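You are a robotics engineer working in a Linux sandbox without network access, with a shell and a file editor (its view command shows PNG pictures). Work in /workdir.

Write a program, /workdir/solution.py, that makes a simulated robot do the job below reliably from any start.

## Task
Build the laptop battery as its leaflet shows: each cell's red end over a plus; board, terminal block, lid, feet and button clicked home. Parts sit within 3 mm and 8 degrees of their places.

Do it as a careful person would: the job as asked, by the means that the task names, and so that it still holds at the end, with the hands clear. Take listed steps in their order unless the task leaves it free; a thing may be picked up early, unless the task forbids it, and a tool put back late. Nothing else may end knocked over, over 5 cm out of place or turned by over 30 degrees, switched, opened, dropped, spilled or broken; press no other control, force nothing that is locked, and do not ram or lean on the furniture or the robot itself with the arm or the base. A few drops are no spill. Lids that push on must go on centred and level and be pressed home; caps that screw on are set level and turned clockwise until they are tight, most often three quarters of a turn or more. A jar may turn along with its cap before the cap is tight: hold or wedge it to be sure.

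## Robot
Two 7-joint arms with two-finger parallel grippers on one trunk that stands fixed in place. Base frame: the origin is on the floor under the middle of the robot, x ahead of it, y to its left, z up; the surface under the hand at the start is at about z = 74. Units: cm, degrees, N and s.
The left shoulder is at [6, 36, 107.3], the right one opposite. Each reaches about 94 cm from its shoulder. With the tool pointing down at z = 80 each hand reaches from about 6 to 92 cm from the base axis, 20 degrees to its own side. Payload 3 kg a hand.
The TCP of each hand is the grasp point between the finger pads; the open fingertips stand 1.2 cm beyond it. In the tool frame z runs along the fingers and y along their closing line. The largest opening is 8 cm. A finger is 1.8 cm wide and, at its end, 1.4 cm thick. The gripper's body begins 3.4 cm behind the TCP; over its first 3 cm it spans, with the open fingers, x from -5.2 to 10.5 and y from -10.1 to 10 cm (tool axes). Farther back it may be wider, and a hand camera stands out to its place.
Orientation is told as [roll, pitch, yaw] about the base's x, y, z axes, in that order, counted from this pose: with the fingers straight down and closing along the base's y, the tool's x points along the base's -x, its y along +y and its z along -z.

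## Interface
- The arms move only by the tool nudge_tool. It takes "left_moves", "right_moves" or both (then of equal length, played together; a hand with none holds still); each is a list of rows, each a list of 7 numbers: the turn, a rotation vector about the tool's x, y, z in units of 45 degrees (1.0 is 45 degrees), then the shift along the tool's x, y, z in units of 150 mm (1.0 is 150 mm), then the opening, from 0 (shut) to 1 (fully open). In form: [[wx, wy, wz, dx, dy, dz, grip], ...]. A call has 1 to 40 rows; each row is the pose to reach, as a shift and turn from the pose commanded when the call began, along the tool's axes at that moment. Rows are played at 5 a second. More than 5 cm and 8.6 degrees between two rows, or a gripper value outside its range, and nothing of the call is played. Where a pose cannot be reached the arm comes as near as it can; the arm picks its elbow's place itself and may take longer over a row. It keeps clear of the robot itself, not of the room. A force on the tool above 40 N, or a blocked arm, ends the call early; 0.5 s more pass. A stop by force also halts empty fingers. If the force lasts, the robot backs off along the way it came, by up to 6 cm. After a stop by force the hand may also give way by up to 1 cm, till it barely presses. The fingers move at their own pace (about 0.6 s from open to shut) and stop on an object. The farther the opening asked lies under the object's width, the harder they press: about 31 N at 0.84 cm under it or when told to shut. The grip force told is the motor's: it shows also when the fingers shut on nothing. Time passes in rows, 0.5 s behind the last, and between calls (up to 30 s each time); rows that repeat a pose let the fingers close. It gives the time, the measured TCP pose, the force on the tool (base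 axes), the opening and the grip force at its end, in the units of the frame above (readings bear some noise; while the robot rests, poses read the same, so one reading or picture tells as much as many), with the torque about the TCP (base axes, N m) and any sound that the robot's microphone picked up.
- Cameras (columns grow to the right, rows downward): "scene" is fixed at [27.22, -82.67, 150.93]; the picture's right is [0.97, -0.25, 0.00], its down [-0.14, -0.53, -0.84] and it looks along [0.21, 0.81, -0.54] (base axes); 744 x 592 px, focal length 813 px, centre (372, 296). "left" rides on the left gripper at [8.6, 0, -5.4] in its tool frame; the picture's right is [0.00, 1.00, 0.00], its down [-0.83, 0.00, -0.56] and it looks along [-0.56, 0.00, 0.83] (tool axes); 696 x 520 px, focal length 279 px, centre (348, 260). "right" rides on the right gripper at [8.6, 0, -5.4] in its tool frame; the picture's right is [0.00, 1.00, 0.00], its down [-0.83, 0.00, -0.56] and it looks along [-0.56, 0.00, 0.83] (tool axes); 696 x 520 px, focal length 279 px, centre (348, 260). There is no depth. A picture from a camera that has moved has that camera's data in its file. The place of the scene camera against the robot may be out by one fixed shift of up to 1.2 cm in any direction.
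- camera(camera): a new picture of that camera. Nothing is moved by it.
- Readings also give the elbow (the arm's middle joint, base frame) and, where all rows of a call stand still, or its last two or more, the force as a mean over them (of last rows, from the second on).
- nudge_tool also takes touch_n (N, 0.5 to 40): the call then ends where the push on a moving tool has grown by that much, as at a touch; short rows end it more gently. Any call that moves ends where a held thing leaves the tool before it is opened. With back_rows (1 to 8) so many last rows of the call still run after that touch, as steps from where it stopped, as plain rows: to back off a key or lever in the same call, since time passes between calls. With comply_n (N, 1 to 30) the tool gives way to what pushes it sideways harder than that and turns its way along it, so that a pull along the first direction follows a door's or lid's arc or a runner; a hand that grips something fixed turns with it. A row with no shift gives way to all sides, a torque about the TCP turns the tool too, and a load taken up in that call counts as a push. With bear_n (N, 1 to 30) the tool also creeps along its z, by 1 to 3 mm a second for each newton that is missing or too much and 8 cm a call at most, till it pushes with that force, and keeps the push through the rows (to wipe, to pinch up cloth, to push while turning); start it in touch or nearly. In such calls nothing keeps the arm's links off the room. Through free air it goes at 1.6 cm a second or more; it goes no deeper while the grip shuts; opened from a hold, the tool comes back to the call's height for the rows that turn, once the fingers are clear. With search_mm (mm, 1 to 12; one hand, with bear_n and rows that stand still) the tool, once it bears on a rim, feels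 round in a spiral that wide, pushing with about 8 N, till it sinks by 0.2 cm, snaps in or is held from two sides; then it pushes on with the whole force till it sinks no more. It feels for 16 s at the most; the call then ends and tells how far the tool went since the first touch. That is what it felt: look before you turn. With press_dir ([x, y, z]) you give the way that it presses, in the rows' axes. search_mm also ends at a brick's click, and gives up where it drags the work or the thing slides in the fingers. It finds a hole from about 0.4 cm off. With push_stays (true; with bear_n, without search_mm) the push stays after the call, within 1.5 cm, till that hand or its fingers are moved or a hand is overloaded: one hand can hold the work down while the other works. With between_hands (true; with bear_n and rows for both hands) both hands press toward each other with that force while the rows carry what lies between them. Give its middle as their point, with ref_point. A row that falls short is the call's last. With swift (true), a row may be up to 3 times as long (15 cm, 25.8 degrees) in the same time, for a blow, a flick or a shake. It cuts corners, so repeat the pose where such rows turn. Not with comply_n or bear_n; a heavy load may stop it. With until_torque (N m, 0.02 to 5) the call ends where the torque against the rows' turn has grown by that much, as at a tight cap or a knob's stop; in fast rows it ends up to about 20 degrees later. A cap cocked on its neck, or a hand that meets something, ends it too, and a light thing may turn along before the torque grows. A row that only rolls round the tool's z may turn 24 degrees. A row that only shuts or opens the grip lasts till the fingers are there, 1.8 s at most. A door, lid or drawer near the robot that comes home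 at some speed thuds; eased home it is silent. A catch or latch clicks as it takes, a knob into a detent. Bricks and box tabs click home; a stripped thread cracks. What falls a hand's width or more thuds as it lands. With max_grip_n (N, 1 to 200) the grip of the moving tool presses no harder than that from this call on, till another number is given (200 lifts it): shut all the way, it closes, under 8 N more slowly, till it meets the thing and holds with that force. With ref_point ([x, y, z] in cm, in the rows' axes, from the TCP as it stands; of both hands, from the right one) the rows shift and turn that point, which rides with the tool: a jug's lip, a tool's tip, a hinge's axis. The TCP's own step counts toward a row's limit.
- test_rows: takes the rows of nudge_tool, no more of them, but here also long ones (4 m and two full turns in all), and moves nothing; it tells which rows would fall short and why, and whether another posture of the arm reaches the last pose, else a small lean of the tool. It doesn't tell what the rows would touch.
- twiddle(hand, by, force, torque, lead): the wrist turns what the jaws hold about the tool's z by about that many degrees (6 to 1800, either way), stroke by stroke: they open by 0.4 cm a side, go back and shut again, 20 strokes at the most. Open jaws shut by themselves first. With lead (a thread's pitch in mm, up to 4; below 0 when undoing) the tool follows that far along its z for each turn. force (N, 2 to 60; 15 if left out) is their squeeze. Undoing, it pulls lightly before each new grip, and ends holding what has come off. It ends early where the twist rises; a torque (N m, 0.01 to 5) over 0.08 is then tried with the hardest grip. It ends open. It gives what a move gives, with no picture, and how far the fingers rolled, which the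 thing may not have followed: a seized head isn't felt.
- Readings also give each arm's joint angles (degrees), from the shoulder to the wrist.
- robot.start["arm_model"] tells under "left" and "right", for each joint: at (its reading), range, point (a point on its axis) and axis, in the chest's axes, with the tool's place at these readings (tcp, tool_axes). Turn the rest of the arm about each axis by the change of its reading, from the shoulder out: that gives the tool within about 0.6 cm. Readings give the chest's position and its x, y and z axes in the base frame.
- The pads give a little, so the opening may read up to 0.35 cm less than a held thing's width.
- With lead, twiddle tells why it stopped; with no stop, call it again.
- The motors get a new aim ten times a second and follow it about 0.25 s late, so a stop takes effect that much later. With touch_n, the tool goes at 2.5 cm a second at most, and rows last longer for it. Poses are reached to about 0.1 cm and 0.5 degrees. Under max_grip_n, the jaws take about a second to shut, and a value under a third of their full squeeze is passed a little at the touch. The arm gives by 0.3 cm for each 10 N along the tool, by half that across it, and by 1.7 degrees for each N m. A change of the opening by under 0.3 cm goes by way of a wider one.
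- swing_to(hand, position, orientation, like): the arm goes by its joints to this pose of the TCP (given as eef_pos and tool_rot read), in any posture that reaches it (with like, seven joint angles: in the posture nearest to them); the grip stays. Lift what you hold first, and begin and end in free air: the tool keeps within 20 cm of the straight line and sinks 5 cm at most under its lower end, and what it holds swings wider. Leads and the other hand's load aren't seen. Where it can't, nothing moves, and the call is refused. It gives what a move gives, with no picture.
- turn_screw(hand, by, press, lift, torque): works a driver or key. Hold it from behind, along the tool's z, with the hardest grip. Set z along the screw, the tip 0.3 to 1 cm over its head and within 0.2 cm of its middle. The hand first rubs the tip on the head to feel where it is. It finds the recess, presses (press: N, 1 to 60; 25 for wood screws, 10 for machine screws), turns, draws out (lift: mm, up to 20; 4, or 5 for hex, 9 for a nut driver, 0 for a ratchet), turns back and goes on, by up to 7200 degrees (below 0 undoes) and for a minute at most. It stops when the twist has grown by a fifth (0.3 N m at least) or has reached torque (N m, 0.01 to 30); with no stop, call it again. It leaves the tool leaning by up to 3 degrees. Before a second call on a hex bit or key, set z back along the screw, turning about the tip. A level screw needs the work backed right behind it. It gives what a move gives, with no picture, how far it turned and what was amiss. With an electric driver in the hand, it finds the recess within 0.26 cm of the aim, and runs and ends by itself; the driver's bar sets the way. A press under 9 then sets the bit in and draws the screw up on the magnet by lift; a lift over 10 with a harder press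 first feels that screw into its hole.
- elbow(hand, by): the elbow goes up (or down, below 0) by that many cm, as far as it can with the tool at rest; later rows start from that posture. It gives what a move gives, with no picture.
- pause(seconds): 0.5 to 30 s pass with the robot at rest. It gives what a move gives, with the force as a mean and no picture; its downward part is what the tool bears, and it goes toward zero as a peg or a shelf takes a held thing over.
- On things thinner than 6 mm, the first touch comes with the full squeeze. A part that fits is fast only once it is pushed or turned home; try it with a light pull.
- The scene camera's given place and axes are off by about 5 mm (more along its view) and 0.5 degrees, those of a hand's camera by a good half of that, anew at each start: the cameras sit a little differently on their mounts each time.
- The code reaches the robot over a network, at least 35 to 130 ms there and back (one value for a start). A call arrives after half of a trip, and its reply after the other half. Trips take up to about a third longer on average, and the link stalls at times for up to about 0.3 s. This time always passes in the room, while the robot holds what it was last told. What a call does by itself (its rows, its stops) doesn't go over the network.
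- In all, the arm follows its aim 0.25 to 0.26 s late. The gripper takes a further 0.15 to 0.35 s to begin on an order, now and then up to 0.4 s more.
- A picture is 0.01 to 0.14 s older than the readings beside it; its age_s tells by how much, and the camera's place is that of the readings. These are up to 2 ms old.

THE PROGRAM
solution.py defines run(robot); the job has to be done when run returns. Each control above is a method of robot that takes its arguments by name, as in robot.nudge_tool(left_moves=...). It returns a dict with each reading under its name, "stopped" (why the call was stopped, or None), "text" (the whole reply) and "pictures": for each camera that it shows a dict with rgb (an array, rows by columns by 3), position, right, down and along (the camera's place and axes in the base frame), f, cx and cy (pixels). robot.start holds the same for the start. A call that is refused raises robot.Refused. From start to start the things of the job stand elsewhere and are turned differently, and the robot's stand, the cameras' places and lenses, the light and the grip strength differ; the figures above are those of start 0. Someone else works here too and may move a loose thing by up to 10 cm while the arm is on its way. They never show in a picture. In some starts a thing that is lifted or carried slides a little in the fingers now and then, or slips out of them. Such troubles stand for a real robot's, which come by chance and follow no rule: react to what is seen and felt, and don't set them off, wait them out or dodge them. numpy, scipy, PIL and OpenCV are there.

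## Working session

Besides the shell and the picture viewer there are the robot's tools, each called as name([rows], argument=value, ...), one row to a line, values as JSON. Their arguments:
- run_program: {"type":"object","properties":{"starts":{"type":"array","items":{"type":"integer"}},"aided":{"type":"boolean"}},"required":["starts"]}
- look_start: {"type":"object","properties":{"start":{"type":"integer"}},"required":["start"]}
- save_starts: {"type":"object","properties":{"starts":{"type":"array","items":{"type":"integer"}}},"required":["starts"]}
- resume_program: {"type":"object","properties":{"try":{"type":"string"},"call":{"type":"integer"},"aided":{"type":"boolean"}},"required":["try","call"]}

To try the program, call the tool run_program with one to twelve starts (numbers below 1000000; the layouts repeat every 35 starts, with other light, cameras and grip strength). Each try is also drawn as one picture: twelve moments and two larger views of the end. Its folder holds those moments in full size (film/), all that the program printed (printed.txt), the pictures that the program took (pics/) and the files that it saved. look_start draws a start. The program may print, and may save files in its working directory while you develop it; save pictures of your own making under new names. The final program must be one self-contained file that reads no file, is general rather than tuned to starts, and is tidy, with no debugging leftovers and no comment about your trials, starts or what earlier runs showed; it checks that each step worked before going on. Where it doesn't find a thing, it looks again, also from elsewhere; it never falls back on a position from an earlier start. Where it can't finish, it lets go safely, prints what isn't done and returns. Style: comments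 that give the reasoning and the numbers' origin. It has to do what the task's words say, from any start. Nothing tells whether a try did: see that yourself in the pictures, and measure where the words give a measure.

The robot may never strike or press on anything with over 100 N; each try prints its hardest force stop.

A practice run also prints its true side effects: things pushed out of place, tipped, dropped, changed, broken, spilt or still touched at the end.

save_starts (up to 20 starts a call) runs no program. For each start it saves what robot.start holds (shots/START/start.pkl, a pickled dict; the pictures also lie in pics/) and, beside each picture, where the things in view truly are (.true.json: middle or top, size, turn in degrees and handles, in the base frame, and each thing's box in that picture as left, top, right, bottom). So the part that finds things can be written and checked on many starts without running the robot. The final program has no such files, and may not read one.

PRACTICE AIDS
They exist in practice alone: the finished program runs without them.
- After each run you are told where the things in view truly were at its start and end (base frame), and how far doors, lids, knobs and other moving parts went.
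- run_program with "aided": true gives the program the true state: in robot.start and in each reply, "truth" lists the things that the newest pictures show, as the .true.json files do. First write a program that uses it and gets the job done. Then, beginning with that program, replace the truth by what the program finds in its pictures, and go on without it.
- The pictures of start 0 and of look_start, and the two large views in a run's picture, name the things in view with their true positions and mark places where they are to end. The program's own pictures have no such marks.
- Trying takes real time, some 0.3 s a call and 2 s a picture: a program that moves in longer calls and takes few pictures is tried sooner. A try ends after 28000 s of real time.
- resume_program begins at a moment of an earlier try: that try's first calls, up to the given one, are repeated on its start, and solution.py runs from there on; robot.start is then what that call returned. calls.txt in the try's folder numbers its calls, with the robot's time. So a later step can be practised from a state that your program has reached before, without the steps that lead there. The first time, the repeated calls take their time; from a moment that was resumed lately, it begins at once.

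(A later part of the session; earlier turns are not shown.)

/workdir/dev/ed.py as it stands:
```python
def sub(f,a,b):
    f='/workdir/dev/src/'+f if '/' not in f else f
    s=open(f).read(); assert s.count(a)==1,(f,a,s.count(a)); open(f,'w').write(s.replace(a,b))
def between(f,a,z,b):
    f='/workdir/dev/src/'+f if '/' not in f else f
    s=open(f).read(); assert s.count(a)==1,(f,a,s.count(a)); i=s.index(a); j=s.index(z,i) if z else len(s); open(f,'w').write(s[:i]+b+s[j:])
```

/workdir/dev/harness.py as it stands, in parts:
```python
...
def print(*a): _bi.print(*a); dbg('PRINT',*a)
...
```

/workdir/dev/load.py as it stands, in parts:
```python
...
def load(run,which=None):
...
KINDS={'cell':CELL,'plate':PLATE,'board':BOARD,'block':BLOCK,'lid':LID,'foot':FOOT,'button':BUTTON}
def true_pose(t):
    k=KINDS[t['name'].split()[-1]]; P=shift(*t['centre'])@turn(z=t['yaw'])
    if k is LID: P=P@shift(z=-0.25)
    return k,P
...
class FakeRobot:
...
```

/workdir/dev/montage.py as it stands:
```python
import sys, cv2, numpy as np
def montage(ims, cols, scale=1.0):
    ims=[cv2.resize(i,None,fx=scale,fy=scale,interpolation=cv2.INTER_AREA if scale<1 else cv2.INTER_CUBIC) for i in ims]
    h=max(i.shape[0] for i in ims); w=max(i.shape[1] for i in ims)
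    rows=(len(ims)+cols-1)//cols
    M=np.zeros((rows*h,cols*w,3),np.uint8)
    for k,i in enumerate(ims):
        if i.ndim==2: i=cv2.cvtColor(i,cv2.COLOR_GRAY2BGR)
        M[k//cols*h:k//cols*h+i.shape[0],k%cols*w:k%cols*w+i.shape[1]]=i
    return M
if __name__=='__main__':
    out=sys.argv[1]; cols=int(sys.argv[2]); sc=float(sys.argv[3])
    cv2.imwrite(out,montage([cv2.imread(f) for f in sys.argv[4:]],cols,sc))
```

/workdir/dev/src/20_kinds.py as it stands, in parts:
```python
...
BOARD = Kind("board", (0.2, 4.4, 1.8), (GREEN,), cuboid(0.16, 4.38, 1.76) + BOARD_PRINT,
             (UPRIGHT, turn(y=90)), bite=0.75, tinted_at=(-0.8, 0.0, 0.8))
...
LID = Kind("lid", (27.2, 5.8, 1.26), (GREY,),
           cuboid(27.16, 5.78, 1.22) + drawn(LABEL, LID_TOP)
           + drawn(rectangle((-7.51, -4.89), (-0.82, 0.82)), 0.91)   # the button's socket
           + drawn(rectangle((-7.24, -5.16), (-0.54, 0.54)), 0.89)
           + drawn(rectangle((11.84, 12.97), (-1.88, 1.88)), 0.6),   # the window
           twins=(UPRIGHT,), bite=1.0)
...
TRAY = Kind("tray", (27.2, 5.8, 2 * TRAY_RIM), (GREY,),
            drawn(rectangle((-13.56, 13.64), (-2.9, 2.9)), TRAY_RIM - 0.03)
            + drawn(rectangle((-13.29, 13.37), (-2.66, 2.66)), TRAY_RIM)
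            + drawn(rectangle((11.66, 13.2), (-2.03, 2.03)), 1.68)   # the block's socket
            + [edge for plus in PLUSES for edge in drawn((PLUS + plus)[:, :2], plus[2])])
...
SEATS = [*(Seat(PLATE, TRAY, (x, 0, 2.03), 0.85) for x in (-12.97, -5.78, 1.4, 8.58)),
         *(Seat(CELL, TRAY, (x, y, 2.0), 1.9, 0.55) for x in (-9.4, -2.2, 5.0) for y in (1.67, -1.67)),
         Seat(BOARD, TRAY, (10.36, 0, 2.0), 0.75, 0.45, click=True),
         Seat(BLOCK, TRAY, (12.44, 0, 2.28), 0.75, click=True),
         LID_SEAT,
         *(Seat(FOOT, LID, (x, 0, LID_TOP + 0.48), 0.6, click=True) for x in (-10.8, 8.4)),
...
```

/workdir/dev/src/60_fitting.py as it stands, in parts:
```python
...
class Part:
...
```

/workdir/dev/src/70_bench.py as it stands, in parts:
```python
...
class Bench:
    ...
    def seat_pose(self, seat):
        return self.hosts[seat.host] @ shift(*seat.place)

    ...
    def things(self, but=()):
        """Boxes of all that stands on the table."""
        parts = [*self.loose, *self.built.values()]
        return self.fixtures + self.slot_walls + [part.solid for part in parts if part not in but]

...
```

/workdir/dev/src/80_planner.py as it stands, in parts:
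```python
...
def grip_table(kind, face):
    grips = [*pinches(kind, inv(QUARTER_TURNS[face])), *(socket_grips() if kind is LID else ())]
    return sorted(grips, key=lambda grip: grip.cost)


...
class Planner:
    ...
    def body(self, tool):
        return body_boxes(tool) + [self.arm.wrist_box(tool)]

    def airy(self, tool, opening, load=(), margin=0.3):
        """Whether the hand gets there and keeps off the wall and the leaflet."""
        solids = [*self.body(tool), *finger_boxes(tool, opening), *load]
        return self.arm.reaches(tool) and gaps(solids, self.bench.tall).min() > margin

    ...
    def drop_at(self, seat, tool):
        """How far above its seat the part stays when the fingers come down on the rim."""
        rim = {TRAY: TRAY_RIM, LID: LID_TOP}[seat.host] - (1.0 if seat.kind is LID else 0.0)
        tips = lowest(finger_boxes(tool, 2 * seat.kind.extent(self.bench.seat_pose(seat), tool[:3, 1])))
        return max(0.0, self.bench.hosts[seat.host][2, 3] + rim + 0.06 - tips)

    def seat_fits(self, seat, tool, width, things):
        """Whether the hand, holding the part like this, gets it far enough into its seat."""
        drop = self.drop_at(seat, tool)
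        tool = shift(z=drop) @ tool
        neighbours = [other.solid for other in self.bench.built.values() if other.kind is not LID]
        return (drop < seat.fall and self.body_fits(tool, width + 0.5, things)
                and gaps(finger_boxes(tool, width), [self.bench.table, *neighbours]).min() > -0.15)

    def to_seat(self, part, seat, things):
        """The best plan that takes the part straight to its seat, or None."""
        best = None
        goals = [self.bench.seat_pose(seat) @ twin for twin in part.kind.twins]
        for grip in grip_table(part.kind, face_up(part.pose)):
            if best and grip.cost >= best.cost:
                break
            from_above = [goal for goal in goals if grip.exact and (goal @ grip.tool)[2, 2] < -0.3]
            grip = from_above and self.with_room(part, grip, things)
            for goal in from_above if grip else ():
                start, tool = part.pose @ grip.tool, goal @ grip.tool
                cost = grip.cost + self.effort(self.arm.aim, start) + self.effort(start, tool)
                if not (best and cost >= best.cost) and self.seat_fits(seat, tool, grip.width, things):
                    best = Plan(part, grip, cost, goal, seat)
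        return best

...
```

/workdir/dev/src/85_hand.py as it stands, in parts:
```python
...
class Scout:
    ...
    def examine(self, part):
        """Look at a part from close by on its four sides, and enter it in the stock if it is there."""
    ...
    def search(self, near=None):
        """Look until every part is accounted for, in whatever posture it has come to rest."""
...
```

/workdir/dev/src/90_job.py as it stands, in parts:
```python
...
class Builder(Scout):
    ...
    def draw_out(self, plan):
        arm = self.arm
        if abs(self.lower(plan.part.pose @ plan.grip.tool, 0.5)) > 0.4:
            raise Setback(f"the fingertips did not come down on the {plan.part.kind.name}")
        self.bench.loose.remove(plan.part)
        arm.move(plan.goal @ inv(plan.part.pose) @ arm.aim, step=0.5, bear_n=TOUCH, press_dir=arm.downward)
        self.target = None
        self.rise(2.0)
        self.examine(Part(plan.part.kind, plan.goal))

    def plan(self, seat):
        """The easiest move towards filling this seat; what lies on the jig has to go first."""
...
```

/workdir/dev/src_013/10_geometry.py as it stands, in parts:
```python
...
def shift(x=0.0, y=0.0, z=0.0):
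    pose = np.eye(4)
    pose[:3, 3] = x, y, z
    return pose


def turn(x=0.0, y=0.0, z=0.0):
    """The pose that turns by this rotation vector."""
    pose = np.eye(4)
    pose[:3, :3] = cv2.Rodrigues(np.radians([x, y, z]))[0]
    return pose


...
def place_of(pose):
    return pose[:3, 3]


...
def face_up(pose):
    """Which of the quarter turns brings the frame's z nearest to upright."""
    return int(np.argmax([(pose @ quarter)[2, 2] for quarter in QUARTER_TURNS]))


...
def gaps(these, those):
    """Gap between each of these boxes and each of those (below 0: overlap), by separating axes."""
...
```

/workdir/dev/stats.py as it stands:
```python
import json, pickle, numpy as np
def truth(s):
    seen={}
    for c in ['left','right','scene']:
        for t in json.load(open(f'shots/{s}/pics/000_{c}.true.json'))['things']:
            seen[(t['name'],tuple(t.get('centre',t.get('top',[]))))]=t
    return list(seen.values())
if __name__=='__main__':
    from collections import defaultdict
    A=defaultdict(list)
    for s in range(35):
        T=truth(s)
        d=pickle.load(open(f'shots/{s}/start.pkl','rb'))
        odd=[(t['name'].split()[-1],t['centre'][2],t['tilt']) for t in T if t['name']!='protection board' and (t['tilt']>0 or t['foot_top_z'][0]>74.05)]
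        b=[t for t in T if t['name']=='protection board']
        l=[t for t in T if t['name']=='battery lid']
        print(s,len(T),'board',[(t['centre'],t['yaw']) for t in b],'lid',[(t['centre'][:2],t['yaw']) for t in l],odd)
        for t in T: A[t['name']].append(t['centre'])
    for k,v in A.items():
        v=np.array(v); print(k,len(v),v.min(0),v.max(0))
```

```bash
cd /workdir && export OMP_NUM_THREADS=1 && cat >> dev/load.py <<'E'
def cached_builder(s,nbuilt):
    d,T=pickle.load(open('/workdir/out/benches.pkl','rb'))[s]
    b=Bench.__new__(Bench); b.__dict__=d; b.hosts={TRAY:b.frame}
    for seat in SEATS[:nbuilt]:
        b.built[seat]=Part(seat.kind,b.seat_pose(seat))
        if seat.kind is LID: b.hosts[LID]=b.seat_pose(seat)
    b.loose=[Part(*true_pose(t)) for t in T if true_pose(t)[0] in [x.kind for x in SEATS[nbuilt+1:]]]
    B=Builder(FakeRobot(s)); B.bench=b; B.planner=Planner(B.arm,b); return B
E
cat > dev/t_flat.py <<'E'
exec(open('dev/load.py').read())
for s in range(0,35,3):
    B=cached_builder(s,10); b=B.bench; P=B.planner; seat=SEATS[10]; things=b.things()
    pose=b.frame@shift(18,-8,0.18)@turn(y=90); q=Part(BOARD,pose)
    goals = [b.seat_pose(seat) @ twin for twin in q.kind.twins]; out=set()
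    for g in grip_table(BOARD,face_up(q.pose)):
        for goal in goals:
            t=goal@g.tool
            if g.exact and t[2,2]<-0.3 and P.drop_at(seat,t)<0.7:
                t=shift(z=P.drop_at(seat,t))@t
                pitch=round(np.degrees(np.arcsin(t[2,0])))
                if abs(pitch)<60 and P.airy(t,4.4): out.add((pitch,round(float(P.drop_at(seat,goal@g.tool)),2),int(P.seat_fits(seat,goal@g.tool,g.width,things)),str(gaps(P.body(t),[b.table,*things]).min(1).round(1))))
    print(s,place_of(b.frame),*sorted(out),sep='\n   ') if s<7 else 0
    b.loose.append(q); t0=time.time()
    try: p=B.plan(seat); print(s,bool(p.seat),p.grip.width,round(time.time()-t0,1))
    except Setback as e: print(s,e)
E
python dev/t_flat.py
```

```text
0
   [63.7  20.54 74.04]
   (-57, 0.68, 0, '[ 0.4  3.  -4.3  2.7  3.3]')
   (-48, 0.52, 0, '[ 1.2  3.7 -2.5  4.5  4.9]')
   (-48, 0.68, 0, '[ 1.2  3.7 -2.5  4.5  4.9]')
   (-39, 0.32, 0, '[ 1.8  4.2 -1.4  6.3  6.7]')
   (-39, 0.48, 0, '[ 1.8  4.2 -1.4  6.3  6.7]')
   (-39, 0.68, 0, '[ 1.8  4.2 -1.4  6.3  6.7]')
   (59, 0.65, 0, '[1.9 1.2 4.1 5.1 6.1]')
0 False 0.0 15.9Traceback (most recent call last):
  File "/workdir/dev/t_flat.py", line 3, in <module>
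    B=cached_builder(s,10); b=B.bench; P=B.planner; seat=SEATS[10]; things=b.things()
  File "<string>", line 67, in cached_builder
  File "<string>", line 23, in true_pose
KeyError: 'shell'
```

```bash
cd /workdir && export OMP_NUM_THREADS=1 && sed -i 's/(goal @ grip.tool)\[2, 2\] < -0.3/(goal @ grip.tool)[2, 2] < -0.7/' dev/src/80_planner.py && cat > /tmp/e.py <<'E'
exec(open('/workdir/dev/ed.py').read())
sub('90_job.py','''        self.examine(Part(plan.part.kind, plan.goal))
''','''        self.search(place_of(arm.pose))  # it may have come only part of the way
''')
sub('/workdir/dev/load.py',"for t in T if true_pose(t)[0] in","for t in T if t['name'].split()[-1] in KINDS and true_pose(t)[0] in")
E
python /tmp/e.py; ./mk; cat dev/harness.py dev/check.py; df -h /workdir | tail -1; du -sh runs
```

```text
# ======================= practice harness (not part of the final program) =======================
import json as _json, time as _time, traceback as _tb, builtins as _bi
np.set_printoptions(suppress=True, linewidth=200)
_LOG = open('log.txt', 'w'); _META = open('views.jsonl', 'w'); _T0=_time.time()
def dbg(*a): _bi.print(*[np.round(x,2) if isinstance(x,(np.ndarray,float)) else x for x in a], file=_LOG, flush=True)
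def print(*a): _bi.print(*a); dbg('PRINT',*a)
def _near(r):
    ro, pi, ya = r['left_tool_rot']; T = shift(*r['left_eef_pos']) @ turn(z=ya) @ turn(y=pi) @ turn(x=ro) @ FINGERS_DOWN
    ts = [(norm(np.array(t['centre']) - place_of(T)), i, t) for i, t in enumerate(r.get('truth') or [])]
    if not ts or min(ts)[0] > 2.5: return ''
    t = min(ts)[2]
    return '| %s %s tilt %s' % (t['name'][-5:], np.round(carry(inv(T), t['centre']), 1), t['tilt'])
class _Spy:
    def __init__(s, robot):
        s._r = robot; s.start = robot.start; s.Refused = robot.Refused; s.last = robot.start; s.n = 0; s.pics = 0; s.truth = robot.start.get('truth')
    def __getattr__(s, name):
        f = getattr(s._r, name)
        def call(**kw):
            r = f(**kw); s.n += 1
            if name == 'camera':
                s.truth = r.get('truth'); p = r['pictures'][kw['camera']]
                _META.write(_json.dumps(dict(n=s.n, cam=kw['camera'], pos=s.last['left_eef_pos'], rot=s.last['left_tool_rot'], w=s.last['left_width'], truth=s.truth)) + '\n'); _META.flush()
                dbg('  . %d pic %d' % (s.n, s.pics)); s.pics += 1
            elif name == 'test_rows': dbg('  . %d test' % s.n, r['text'][:150])
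            else:
                s.last = r
                extra = {k: v for k, v in r.items() if not k.startswith(('left_', 'right_', 'chest', 'stop', 'left joints', 'right joints')) and k not in ('text', 'truth', 'pictures', 'time_s')}
                dbg('  . %d t%.0f' % (s.n, r['time_s']), {k: np.round(v).tolist() if k == 'like' else v for k, v in kw.items() if not k.endswith(('moves','_dir','tion'))} or '', r['left_eef_pos'], r['left_tool_rot'], 'F', r['left_contact_force'], 'w', r['left_width'], 'q', [round(q) for q in r['left_joint angles']], 'e', round(r['left_elbow'][1]), (r['stopped'] or '')[8:100], extra or '', _near(r))
            return r
        return call
_explore = Scout.explore
def _ex(self):
    try: _explore(self)
    finally:
        if self.bench: np.savez('cal.npz', tray=self.bench.frame, mount=self.camera.mount, tone=self.camera.table_tone)
Scout.explore = _ex
_look = Scout.look
def _lk(self):
    v = _look(self)
    if SPY.truth and self.bench:
        for t in SPY.truth:
            c = np.array(t['centre'])
            if norm((c - place_of(v.tool))[:2]) < 2.6: dbg('     truth', t['name'], c, 'uvz', carry(inv(self.bench.frame), c), 'yaw', t['yaw'], 'tilt', t['tilt'], 'tool', carry(inv(v.tool), c), 'held', place_of(self.held.pose) if self.held else '')
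    return v
Scout.look = _lk
_run = run
def run(robot):
    global SPY
    SPY = _Spy(robot)
    try: _run(SPY)
    except BaseException:
        dbg(_tb.format_exc()); raise
    finally: dbg('REAL', round(_time.time()-_T0), 'cpu', round(_time.process_time()))
"""check.py RUN: per try, the worst true misses of the hidden parts at the last look before the lid (aided), own measures, and clicks"""
exec(open('dev/load.py').read())
import re
for run in sorted(glob.glob('runs/%s_*'%sys.argv[1]),key=start_of):
    if not os.path.exists(run+'/cal.npz'): continue
    tray=np.load(run+'/cal.npz')['tray']; log=open(run+'/log.txt').read(); last={}
    for m in map(json.loads,open(run+'/views.jsonl')):
        for t in m['truth'] or []:
            k=KINDS.get(t['name'].split()[-1]); c=carry(inv(tray),t['centre'])
            for s in SEATS[:12]:
                if s.kind is k and norm(c-s.place)<1.2: last[s]=(norm(c-s.place),max(0 if k is CELL else min(t['tilt'],180-t['tilt']),abs(wrap(t['yaw']+90)) if k is CELL else abs(abs(t['yaw'])-90)))
    heard=' '.join(re.findall(r"'heard': '([^']*)'",log))
    own=[np.array(m.split(),float) for m in re.findall(r'THERE (?:cell|contact plate|board) True \d \S+ \[(.*?)\]',log)][-11:]
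    print(run[5:],'seen %d'%len(last),'worst',np.max(list(last.values()) or [[0,0]],0),'own %.2f'%max([norm(o[:2]) for o in own] or [9]),'snap',heard.count('snap'),'pop',heard.count('pop'),'thud',heard.count('thud'),'searches',log.count('SEARCHED'),'boardtries',log.count('LOWERED board'),'setbacks',log.count('Looking again'),re.findall(r'REAL.*',log))
/dev/vda        252G  5.5G   76G   7% /
3.9G	runs
```

run_program(starts=[65,67,68,39,47,36,38,42,40,41,44,48], aided=true)

```text
start 65: the program ran to its end; ended at 768 s after 468 calls; force stops 0; side effects: none; picture: runs/020_start65/film.png
truly, at the start (base frame, cm): battery cell middle [31.3, 34.5, 74.9], turned -1.0 degrees; battery cell middle [46.9, 46.1, 74.9], turned 0.0 degrees; battery cell middle [36.3, 41.7, 75.3], turned -93.0 degrees; battery cell middle [57.3, 44.3, 75.3], turned -52.0 degrees; battery cell middle [32.2, 44.1, 74.9], turned 90.0 degrees; battery cell middle [61.9, 33.0, 74.9], turned -166.0 degrees; contact plate middle [44.9, 32.6, 74.9], turned -111.0 degrees; contact plate middle [42.9, 13.2, 74.9], turned 17.0 degrees; contact plate middle [65.7, 6.4, 74.9], turned 4.0 degrees; contact plate middle [38.3, -2.0, 74.9], turned 45.0 degrees; protection board middle [36.2, 10.5, 75.4], turned -90.0 degrees; terminal block middle [30.4, 2.6, 75.2], turned 50.0 degrees; battery lid middle [60.3, 12.9, 74.9], turned -89.0 degrees; battery foot middle [32.9, -12.8, 74.5], turned 78.0 degrees; battery foot middle [43.5, -9.4, 74.5], turned -154.0 degrees; release button middle [63.1, -6.6, 74.6], turned 154.0 degrees
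truly, at the end (base frame, cm): terminal block middle [48.7, 3.1, 76.3], turned 90.0 degrees; battery lid middle [48.7, 15.5, 76.9], turned -90.0 degrees; battery foot middle [48.8, 7.1, 77.8], turned 92.0 degrees; battery foot middle [48.7, 26.3, 77.8], turned -139.0 degrees; release button middle [48.7, 21.7, 77.9], turned 90.0 degrees; cell rest middle [48.2, 40.0, 74.3], turned -90.0 degrees; slotted stand middle [36.2, 18.5, 74.6], turned -90.0 degrees; battery shell middle [48.7, 15.5, 75.4], turned -90.0 degrees; parts stand middle [46.2, -76.0, 74.7], turned -90.0 degrees
Looking again, as the cell is no longer where it was.
The battery is built.

start 67: the program ran to its end; ended at 753 s after 434 calls; force stops 0; side effects: none; picture: runs/020_start67/film.png
truly, at the start (base frame, cm): battery cell middle [62.1, 48.0, 74.9], turned 20.0 degrees; battery cell middle [70.5, 40.5, 75.4], turned 44.0 degrees; battery cell middle [78.6, 49.3, 74.9], turned -40.0 degrees; battery cell middle [51.5, 41.6, 74.9], turned 50.0 degrees; battery cell middle [58.3, 32.3, 74.9], turned 14.0 degrees; battery cell middle [88.9, 42.5, 74.9], turned 84.0 degrees; contact plate middle [49.2, 17.7, 74.9], turned 30.0 degrees; contact plate middle [58.1, 3.2, 74.9], turned -21.0 degrees; contact plate middle [55.4, -3.9, 74.9], turned -127.0 degrees; contact plate middle [60.9, -6.9, 74.9], turned 160.0 degrees; protection board middle [56.2, 10.5, 75.4], turned -90.0 degrees; terminal block middle [81.4, -2.0, 75.2], turned 146.0 degrees; battery lid middle [78.7, 18.3, 74.9], turned -86.0 degrees; battery foot middle [62.5, 5.8, 74.5], turned -34.0 degrees; battery foot middle [73.5, -14.1, 74.5], turned -161.0 degrees; release button middle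 [72.0, -5.3, 74.6], turned -141.0 degrees
truly, at the end (base frame, cm): terminal block middle [68.7, 3.1, 76.3], turned 89.0 degrees; battery lid middle [68.7, 15.5, 76.9], turned -90.0 degrees; battery foot middle [68.7, 26.3, 77.8], turned -19.0 degrees; battery foot middle [68.7, 7.1, 77.8], turned -146.0 degrees; release button middle [68.7, 21.7, 77.9], turned -90.0 degrees; slotted stand middle [56.2, 18.5, 74.6], turned -90.0 degrees; cell rest middle [68.2, 40.0, 74.3], turned -90.0 degrees; battery shell middle [68.7, 15.5, 75.4], turned -90.0 degrees
The battery is built.

start 68: the program ran to its end; ended at 801 s after 477 calls; force stops 0; side effects: none; picture: runs/020_start68/film.png
truly, at the start (base frame, cm): battery cell middle [53.8, 38.0, 74.9], turned -6.0 degrees; battery cell middle [83.6, 48.1, 74.9], turned -176.0 degrees; battery cell middle [48.1, 55.1, 74.9], turned 52.0 degrees; battery cell middle [65.6, 54.4, 74.9], turned -137.0 degrees; battery cell middle [46.6, 46.1, 74.9], turned -126.0 degrees; battery cell middle [73.3, 37.5, 74.9], turned 13.0 degrees; contact plate middle [47.5, 7.5, 74.9], turned -74.0 degrees; contact plate middle [54.3, 6.5, 74.9], turned -170.0 degrees; contact plate middle [52.9, -2.0, 74.9], turned 94.0 degrees; contact plate middle [56.8, -8.9, 74.9], turned -160.0 degrees; protection board middle [49.5, 15.7, 75.4], turned -95.0 degrees; terminal block middle [64.9, 0.4, 75.2], turned -49.0 degrees; battery lid middle [75.6, 20.4, 74.9], turned -89.0 degrees; battery foot middle [76.6, 3.7, 74.5], turned 115.0 degrees; battery foot middle [57.9, 3.8, 74.5], turned 53.0 degrees; release button middle [57.2, 20.2, 74.6], turned -106.0 degrees
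truly, at the end (base frame, cm): terminal block middle [63.7, 8.1, 76.3], turned -90.0 degrees; battery lid middle [63.7, 20.5, 76.9], turned -90.0 degrees; battery foot middle [63.7, 12.1, 77.8], turned 115.0 degrees; battery foot middle [63.7, 31.3, 77.8], turned 53.0 degrees; release button middle [63.7, 26.7, 77.9], turned -89.0 degrees; cell rest middle [63.2, 45.0, 74.3], turned -90.0 degrees; slotted stand middle [50.2, 23.7, 74.6], turned -95.0 degrees; battery shell middle [63.7, 20.5, 75.4], turned -90.0 degrees
Looking again, as the hand did not rise (stopped in row 5 (left hand): the held thing left the tool; the commanded pose is now the measured one).
Looking again, as the hand did not arrive (stopped in row 15 (left hand): the held thing left the tool; the commanded pose is now the measured one).
The battery is built.

start 39: the program ran to its end; ended at 3271 s after 2657 calls; force stops 0; side effects: none; picture: runs/020_start39/film.png
truly, at the start (base frame, cm): battery cell middle [38.6, 50.0, 74.9], turned 85.0 degrees; battery cell middle [28.9, 22.5, 74.9], turned -103.0 degrees; battery cell middle [28.6, 39.0, 74.9], turned 93.0 degrees; battery cell middle [69.5, 42.8, 74.9], turned 131.0 degrees; battery cell middle [51.6, 33.1, 74.9], turned 11.0 degrees; battery cell middle [61.8, 23.1, 74.9], turned 36.0 degrees; contact plate middle [40.8, -3.8, 74.9], turned -166.0 degrees; contact plate middle [31.7, 7.6, 74.9], turned -5.0 degrees; contact plate middle [38.8, 32.1, 74.9], turned -140.0 degrees; contact plate middle [28.7, 0.1, 74.9], turned 179.0 degrees; protection board middle [38.0, 8.3, 75.4], turned -91.0 degrees; terminal block middle [60.5, 30.4, 75.2], turned -111.0 degrees; battery lid middle [60.1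, 2.7, 74.9], turned 95.0 degrees; battery foot middle [55.2, 24.0, 74.5], turned -106.0 degrees; battery foot middle [47.8, -13.9, 74.5], turned 173.0 degrees; release button middle [53.5, -4.3, 74.6], turned -102.0 degrees
truly, at the end (base frame, cm): battery cell middle [50.4, 10.5, 76.0], turned -90.0 degrees; battery cell middle [47.1, 17.7, 76.0], turned -90.0 degrees; battery cell middle [39.3, -22.0, 75.1], turned 169.0 degrees; battery cell middle [47.1, 24.9, 76.0], turned -90.0 degrees; battery cell middle [50.5, 17.7, 76.0], turned -90.0 degrees; battery cell middle [50.5, 24.9, 76.0], turned -90.0 degrees; contact plate middle [48.8, 21.4, 76.0], turned -90.0 degrees; contact plate middle [48.7, 6.9, 76.0], turned -90.0 degrees; contact plate middle [48.7, 28.6, 76.0], turned -91.0 degrees; contact plate middle [48.7, 14.2, 76.0], turned 90.0 degrees; protection board middle [38.0, 8.3, 75.4], turned -91.0 degrees; terminal block middle [60.5, 30.4, 75.2], turned -111.0 degrees; battery lid middle [60.1, 2.7, 74.9], turned 95.0 degrees; battery foot middle [55.2, 24.0, 74.5], turned -106.0 degrees; battery foot middle [47.8, -13.9, 74.5], turned 173.0 degrees; release button middle [53.5, -4.3, 74.6], turned -102.0 degrees
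Looking again, as the hand did not arrive (stopped in row 9 (left hand): the held thing left the tool; the commanded pose is now the measured one).
Looking again, as the hand did not rise (stopped in row 5 (left hand): the held thing left the tool; the commanded pose is now the measured one).
Looking again, as the hand did not arrive (stopped in row 2 (left hand): the held thing left the tool; the commanded pose is now the measured one).
Looking again, as the hand did not arrive (stopped in row 1 (left hand): the held thing left the tool; the commanded pose is now the measured one).
Looking again, as the hand did not arrive (stopped in row 14 (left hand): the held thing left the tool; the commanded pose is now the measured one).
Not built in: cell, board, terminal block, lid, foot, foot, button.

start 47: the program ran to its end; ended at 891 s after 517 calls; force stops 0; side effects: none; picture: runs/020_start47/film.png
truly, at the start (base frame, cm): battery cell middle [59.5, 54.7, 74.9], turned 38.0 degrees; battery cell middle [45.3, 38.6, 74.9], turned -14.0 degrees; battery cell middle [63.3, 38.5, 75.1], turned -32.0 degrees; battery cell middle [50.0, 53.4, 74.9], turned 35.0 degrees; battery cell middle [67.9, 56.2, 74.9], turned 163.0 degrees; battery cell middle [74.8, 50.5, 75.1], turned 82.0 degrees; contact plate middle [49.6, 3.1, 74.9], turned -132.0 degrees; contact plate middle [75.8, 27.9, 74.9], turned -68.0 degrees; contact plate middle [75.2, 41.0, 74.7], turned -29.0 degrees; contact plate middle [51.0, 8.9, 74.9], turned -134.0 degrees; protection board middle [51.8, 16.1, 75.4], turned -88.0 degrees; terminal block middle [43.2, 30.5, 75.2], turned 128.0 degrees; battery lid middle [74.4, 8.3, 74.9], turned 82.0 degrees; battery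 foot middle [50.9, -6.2, 74.5], turned -120.0 degrees; battery foot middle [57.8, 35.1, 74.5], turned 9.0 degrees; release button middle [60.0, -4.8, 74.6], turned -136.0 degrees
truly, at the end (base frame, cm): terminal block middle [63.7, 8.1, 76.3], turned 90.0 degrees; battery lid middle [63.7, 20.5, 76.9], turned -90.0 degrees; battery foot middle [63.7, 31.3, 77.8], turned -134.0 degrees; battery foot middle [63.8, 12.1, 77.8], turned -6.0 degrees; release button middle [63.7, 26.7, 77.9], turned -90.0 degrees; cell rest middle [62.9, 43.9, 74.3], turned -90.0 degrees; slotted stand middle [51.6, 24.1, 74.6], turned -89.0 degrees; battery shell middle [63.7, 20.5, 75.4], turned -90.0 degrees; battery leaflet middle [91.6, 30.6, 87.3], turned -91.0 degrees
The battery is built.

start 36: the program ran to its end; ended at 1005 s after 601 calls; force stops 0; side effects: none; picture: runs/020_start36/film.png
truly, at the start (base frame, cm): battery cell middle [84.0, 36.1, 74.9], turned 92.0 degrees; battery cell middle [42.7, 49.2, 74.9], turned -167.0 degrees; battery cell middle [65.1, 28.6, 74.9], turned 106.0 degrees; battery cell middle [72.1, 44.6, 74.9], turned -83.0 degrees; battery cell middle [62.3, 49.7, 74.9], turned 93.0 degrees; battery cell middle [55.3, 49.5, 74.9], turned -15.0 degrees; contact plate middle [54.0, -7.2, 74.9], turned -16.0 degrees; contact plate middle [41.4, 2.4, 74.9], turned -96.0 degrees; contact plate middle [42.4, 33.3, 74.9], turned -143.0 degrees; contact plate middle [61.6, 36.9, 75.5], turned 105.0 degrees; protection board middle [46.2, 10.5, 75.4], turned -90.0 degrees; terminal block middle [70.3, -4.7, 75.2], turned 93.0 degrees; battery lid middle [73.2, 20.5, 74.9], turned 96.0 degrees; battery foot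 middle [47.2, 32.3, 74.5], turned 133.0 degrees; battery foot middle [62.7, -10.5, 74.5], turned 139.0 degrees; release button middle [52.2, 21.2, 74.6], turned 43.0 degrees
truly, at the end (base frame, cm): terminal block middle [58.7, 3.1, 76.3], turned 90.0 degrees; battery lid middle [58.7, 15.5, 76.9], turned -90.0 degrees; battery foot middle [58.7, 7.1, 77.8], turned 154.0 degrees; slotted stand middle [46.2, 18.5, 74.6], turned -90.0 degrees; battery shell middle [58.7, 15.5, 75.4], turned -90.0 degrees
Looking again, as the cell is no longer where it was.
Looking again, as the hand did not rise (stopped in row 5 (left hand): the held thing left the tool; the commanded pose is now the measured one).
Looking again, as the hand did not arrive (stopped in row 11 (left hand): the held thing left the tool; the commanded pose is now the measured one).
Looking again, as the hand did not arrive (stopped in row 2 (left hand): the held thing left the tool; the commanded pose is now the measured one).
Looking again, as the board is not in the fingers.
The battery is built.

start 38: the program ran to its end; ended at 819 s after 499 calls; force stops 0; side effects: none; picture: runs/020_start38/film.png
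truly, at the start (base frame, cm): battery cell middle [59.7, 33.8, 75.1], turned -74.0 degrees; battery cell middle [47.7, 20.5, 74.9], turned 125.0 degrees; battery cell middle [64.4, 49.4, 74.9], turned 157.0 degrees; battery cell middle [81.3, 30.0, 74.9], turned 170.0 degrees; battery cell middle [84.8, 49.9, 74.9], turned -108.0 degrees; battery cell middle [75.1, 41.1, 75.4], turned -54.0 degrees; contact plate middle [59.3, 5.2, 74.9], turned 120.0 degrees; contact plate middle [49.8, 30.9, 74.9], turned -179.0 degrees; contact plate middle [55.0, 48.4, 74.9], turned 32.0 degrees; contact plate middle [82.1, -10.5, 74.9], turned 79.0 degrees; protection board middle [56.2, 10.5, 75.4], turned -90.0 degrees; terminal block middle [61.7, -0.8, 75.2], turned -14.0 degrees; battery lid middle [81.6, 12.4, 74.9], turned -98.0 degrees; battery foot middle [48.1, 10.9, 74.5], turned -14.0 degrees; battery foot middle [48.1, 0.4, 74.5], turned -135.0 degrees; release button middle [60.3, -7.1, 74.6], turned -56.0 degrees
truly, at the end (base frame, cm): terminal block middle [68.7, 3.1, 76.3], turned -90.0 degrees; battery lid middle [68.7, 15.5, 76.9], turned -90.0 degrees; battery foot middle [68.7, 26.3, 77.8], turned -16.0 degrees; battery foot middle [68.7, 7.1, 77.8], turned -120.0 degrees; release button middle [68.7, 21.7, 77.9], turned -90.0 degrees; slotted stand middle [56.2, 18.5, 74.6], turned -90.0 degrees; cell rest middle [68.2, 40.0, 74.3], turned -90.0 degrees; battery shell middle [68.7, 15.5, 75.4], turned -90.0 degrees
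Looking again, as the cell is no longer where it was.
The battery is built.

start 42: the program ran to its end; ended at 724 s after 440 calls; force stops 0; side effects: none; picture: runs/020_start42/film.png
truly, at the start (base frame, cm): battery cell middle [44.0, 32.0, 74.9], turned -96.0 degrees; battery cell middle [44.3, 40.4, 74.9], turned 55.0 degrees; battery cell middle [44.0, 22.0, 74.9], turned -1.0 degrees; battery cell middle [84.0, 39.9, 74.9], turned 51.0 degrees; battery cell middle [56.6, 48.7, 74.9], turned -3.0 degrees; battery cell middle [51.2, 32.5, 74.9], turned -17.0 degrees; contact plate middle [48.1, 2.0, 74.9], turned -48.0 degrees; contact plate middle [74.6, 29.2, 74.9], turned 84.0 degrees; contact plate middle [46.5, 48.3, 74.9], turned -34.0 degrees; contact plate middle [60.1, 42.5, 75.5], turned 136.0 degrees; protection board middle [52.6, 10.0, 75.4], turned -93.0 degrees; terminal block middle [62.2, -11.0, 75.2], turned 114.0 degrees; battery lid middle [75.8, 9.9, 74.9], turned -83.0 degrees; battery foot middle [43.5, 5.4, 74.5], turned -81.0 degrees; battery foot middle [66.4, -1.5, 74.5], turned 114.0 degrees; release button middle [55.0, -7.2, 74.6], turned -93.0 degrees
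truly, at the end (base frame, cm): terminal block middle [63.7, 3.1, 76.3], turned 90.0 degrees; battery lid middle [63.7, 15.5, 76.9], turned -90.0 degrees; battery foot middle [63.7, 7.1, 77.8], turned -81.0 degrees; battery foot middle [63.7, 26.3, 77.8], turned 114.0 degrees; release button middle [63.7, 21.7, 77.9], turned -90.0 degrees; slotted stand middle [53.0, 18.0, 74.6], turned -93.0 degrees
The battery is built.

start 40: the program ran to its end; ended at 744 s after 435 calls; force stops 0; side effects: none; picture: runs/020_start40/film.png
truly, at the start (base frame, cm): battery cell middle [38.6, 35.8, 74.9], turned 171.0 degrees; battery cell middle [58.4, 46.1, 75.2], turned 102.0 degrees; battery cell middle [74.5, 44.9, 74.9], turned 111.0 degrees; battery cell middle [49.8, 50.0, 74.9], turned -34.0 degrees; battery cell middle [64.6, 50.0, 74.9], turned 86.0 degrees; battery cell middle [40.8, 45.4, 74.9], turned -170.0 degrees; contact plate middle [60.5, 38.7, 75.3], turned 155.0 degrees; contact plate middle [44.8, 29.7, 75.4], turned -105.0 degrees; contact plate middle [72.6, -10.7, 74.9], turned 49.0 degrees; contact plate middle [64.3, 34.0, 74.9], turned 97.0 degrees; protection board middle [43.5, 12.4, 75.4], turned -90.0 degrees; terminal block middle [45.5, -4.8, 75.2], turned -92.0 degrees; battery lid middle [73.5, 16.8, 74.9], turned -90.0 degrees; battery foot middle [55.2, -3.8, 74.5], turned 40.0 degrees; battery foot middle [72.5, -0.1, 74.5], turned 90.0 degrees; release button middle [51.5, 0.2, 74.6], turned 131.0 degrees
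truly, at the end (base frame, cm): terminal block middle [58.7, 3.1, 76.3], turned -90.0 degrees; battery lid middle [58.7, 15.5, 76.9], turned -90.0 degrees; battery foot middle [58.8, 7.1, 77.8], turned 26.0 degrees; battery foot middle [58.7, 26.3, 77.8], turned 91.0 degrees; release button middle [58.7, 21.7, 77.9], turned 90.0 degrees; cell rest middle [58.2, 40.0, 74.3], turned -90.0 degrees; slotted stand middle [43.5, 20.4, 74.6], turned -90.0 degrees
The battery is built.

start 41: the program ran to its end; ended at 863 s after 489 calls; force stops 0; side effects: none; picture: runs/020_start41/film.png
truly, at the start (base frame, cm): battery cell middle [45.0, 29.5, 74.9], turned 112.0 degrees; battery cell middle [48.5, 43.8, 74.9], turned -133.0 degrees; battery cell middle [63.5, 50.4, 74.9], turned -179.0 degrees; battery cell middle [86.0, 39.0, 74.9], turned -98.0 degrees; battery cell middle [73.3, 49.8, 74.9], turned -16.0 degrees; battery cell middle [79.4, 33.7, 74.9], turned -107.0 degrees; contact plate middle [53.3, 5.1, 74.9], turned 88.0 degrees; contact plate middle [58.5, 34.2, 74.9], turned 100.0 degrees; contact plate middle [65.9, -7.1, 74.9], turned -66.0 degrees; contact plate middle [47.7, -6.6, 74.9], turned -42.0 degrees; protection board middle [53.6, 13.6, 75.4], turned -92.0 degrees; terminal block middle [55.0, -2.8, 75.2], turned -110.0 degrees; battery lid middle [74.1, 14.1, 74.9], turned -90.0 degrees; battery foot middle [47.5, -0.7, 74.5], turned 73.0 degrees; battery foot middle [75.9, -6.1, 74.5], turned 22.0 degrees; release button middle [71.5, -8.3, 74.6], turned -25.0 degrees
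truly, at the end (base frame, cm): terminal block middle [63.8, 3.1, 76.3], turned -90.0 degrees; battery lid middle [63.8, 15.5, 76.9], turned -90.0 degrees; battery foot middle [63.8, 26.3, 77.8], turned 74.0 degrees; battery foot middle [63.7, 7.1, 77.8], turned 37.0 degrees; release button middle [63.8, 21.7, 77.9], turned -90.0 degrees; slotted stand middle [53.8, 21.6, 74.6], turned -92.0 degrees; cell rest middle [63.4, 40.5, 74.3], turned -89.0 degrees; battery shell middle [63.8, 15.5, 75.4], turned -90.0 degrees
The battery is built.

start 44: the program ran to its end; ended at 2648 s after 2140 calls; force stops 0; side effects: bt cell on the floor; picture: runs/020_start44/film.png
truly, at the start (base frame, cm): battery cell middle [42.4, 25.9, 74.9], turned 66.0 degrees; battery cell middle [73.3, 34.6, 74.9], turned 161.0 degrees; battery cell middle [48.6, 42.5, 74.9], turned 154.0 degrees; battery cell middle [49.1, 54.0, 74.9], turned -13.0 degrees; battery cell middle [85.8, 45.0, 74.9], turned 148.0 degrees; battery cell middle [65.5, 44.8, 75.3], turned -160.0 degrees; contact plate middle [56.0, 8.6, 74.9], turned -31.0 degrees; contact plate middle [48.2, 35.4, 74.9], turned 148.0 degrees; contact plate middle [69.7, 47.9, 75.3], turned 89.0 degrees; contact plate middle [60.0, -4.6, 74.9], turned -125.0 degrees; protection board middle [51.2, 15.5, 75.4], turned -90.0 degrees; terminal block middle [55.1, 0.8, 75.2], turned -137.0 degrees; battery lid middle [77.9, 14.6, 74.9], turned -86.0 degrees; battery foot middle [71.1, 28.2, 74.5], turned -54.0 degrees; battery foot middle [65.3, -5.9, 74.5], turned 23.0 degrees; release button middle [46.0, 8.3, 74.6], turned -44.0 degrees
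truly, at the end (base frame, cm): battery cell middle [65.4, 15.4, 76.0], turned -90.0 degrees; battery cell middle [62.0, 30.0, 76.0], turned -90.0 degrees; battery cell middle [65.5, 22.7, 76.0], turned -90.0 degrees; battery cell middle [31.4, 31.5, 0.9], turned 39.0 degrees; battery cell middle [62.0, 22.8, 76.0], turned -90.0 degrees; battery cell middle [65.4, 29.9, 76.0], turned -90.0 degrees; contact plate middle [63.8, 19.1, 76.0], turned -89.0 degrees; contact plate middle [63.8, 11.9, 76.0], turned 90.0 degrees; contact plate middle [63.7, 33.5, 76.0], turned 90.0 degrees; contact plate middle [63.7, 26.3, 76.0], turned -91.0 degrees; protection board middle [51.2, 15.5, 75.4], turned -90.0 degrees; terminal block middle [55.1, 0.8, 75.2], turned -137.0 degrees; battery lid middle [77.9, 14.6, 74.9], turned -86.0 degrees; battery foot middle [71.1, 28.2, 74.5], turned -54.0 degrees; battery foot middle [65.3, -5.9, 74.5], turned 23.0 degrees; release button middle [46.0, 8.3, 74.6], turned -44.0 degrees
Looking again, as the hand did not arrive (stopped in row 22 (left hand): the held thing left the tool; the commanded pose is now the measured one).
Looking again, as the hand did not arrive (stopped in row 10 (left hand): the held thing left the tool; the commanded pose is now the measured one).
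Looking again, as the hand did not arrive (stopped in row 9 (left hand): the held thing left the tool; the commanded pose is now the measured one).
Not built in: cell, board, terminal block, lid, foot, foot, button.

start 48: the program ran to its end; ended at 815 s after 506 calls; force stops 0; side effects: none; picture: runs/020_start48/film.png
truly, at the start (base frame, cm): battery cell middle [28.2, 28.3, 74.9], turned 36.0 degrees; battery cell middle [37.8, 51.0, 74.9], turned -28.0 degrees; battery cell middle [60.6, 39.3, 75.3], turned -19.0 degrees; battery cell middle [48.2, 34.1, 74.9], turned 1.0 degrees; battery cell middle [55.2, 49.2, 74.9], turned 35.0 degrees; battery cell middle [37.2, 32.5, 74.9], turned -21.0 degrees; contact plate middle [42.8, 13.2, 74.9], turned -159.0 degrees; contact plate middle [28.9, 16.6, 74.9], turned 26.0 degrees; contact plate middle [39.1, 0.7, 74.9], turned 144.0 degrees; contact plate middle [42.0, -7.8, 74.9], turned -3.0 degrees; protection board middle [36.2, 10.5, 75.4], turned -90.0 degrees; terminal block middle [56.7, -4.9, 75.2], turned -116.0 degrees; battery lid middle [63.3, 11.1, 74.9], turned -90.0 degrees; battery foot middle [55.5, 14.6, 74.5], turned -90.0 degrees; battery foot middle [46.3, -7.0, 74.5], turned -63.0 degrees; release button middle [31.1, 3.9, 74.6], turned -47.0 degrees
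truly, at the end (base frame, cm): terminal block middle [48.7, 3.1, 76.3], turned -90.0 degrees; battery lid middle [48.7, 15.5, 76.9], turned -90.0 degrees; battery foot middle [48.7, 7.1, 77.8], turned -90.0 degrees; battery foot middle [48.7, 26.3, 77.8], turned -77.0 degrees; release button middle [48.7, 21.7, 77.9], turned -90.0 degrees; cell rest middle [48.2, 40.0, 74.3], turned -90.0 degrees; slotted stand middle [36.2, 18.5, 74.6], turned -90.0 degrees; battery shell middle [48.7, 15.5, 75.4], turned -90.0 degrees; parts stand middle [46.2, -76.0, 74.7], turned -90.0 degrees
The battery is built.
```

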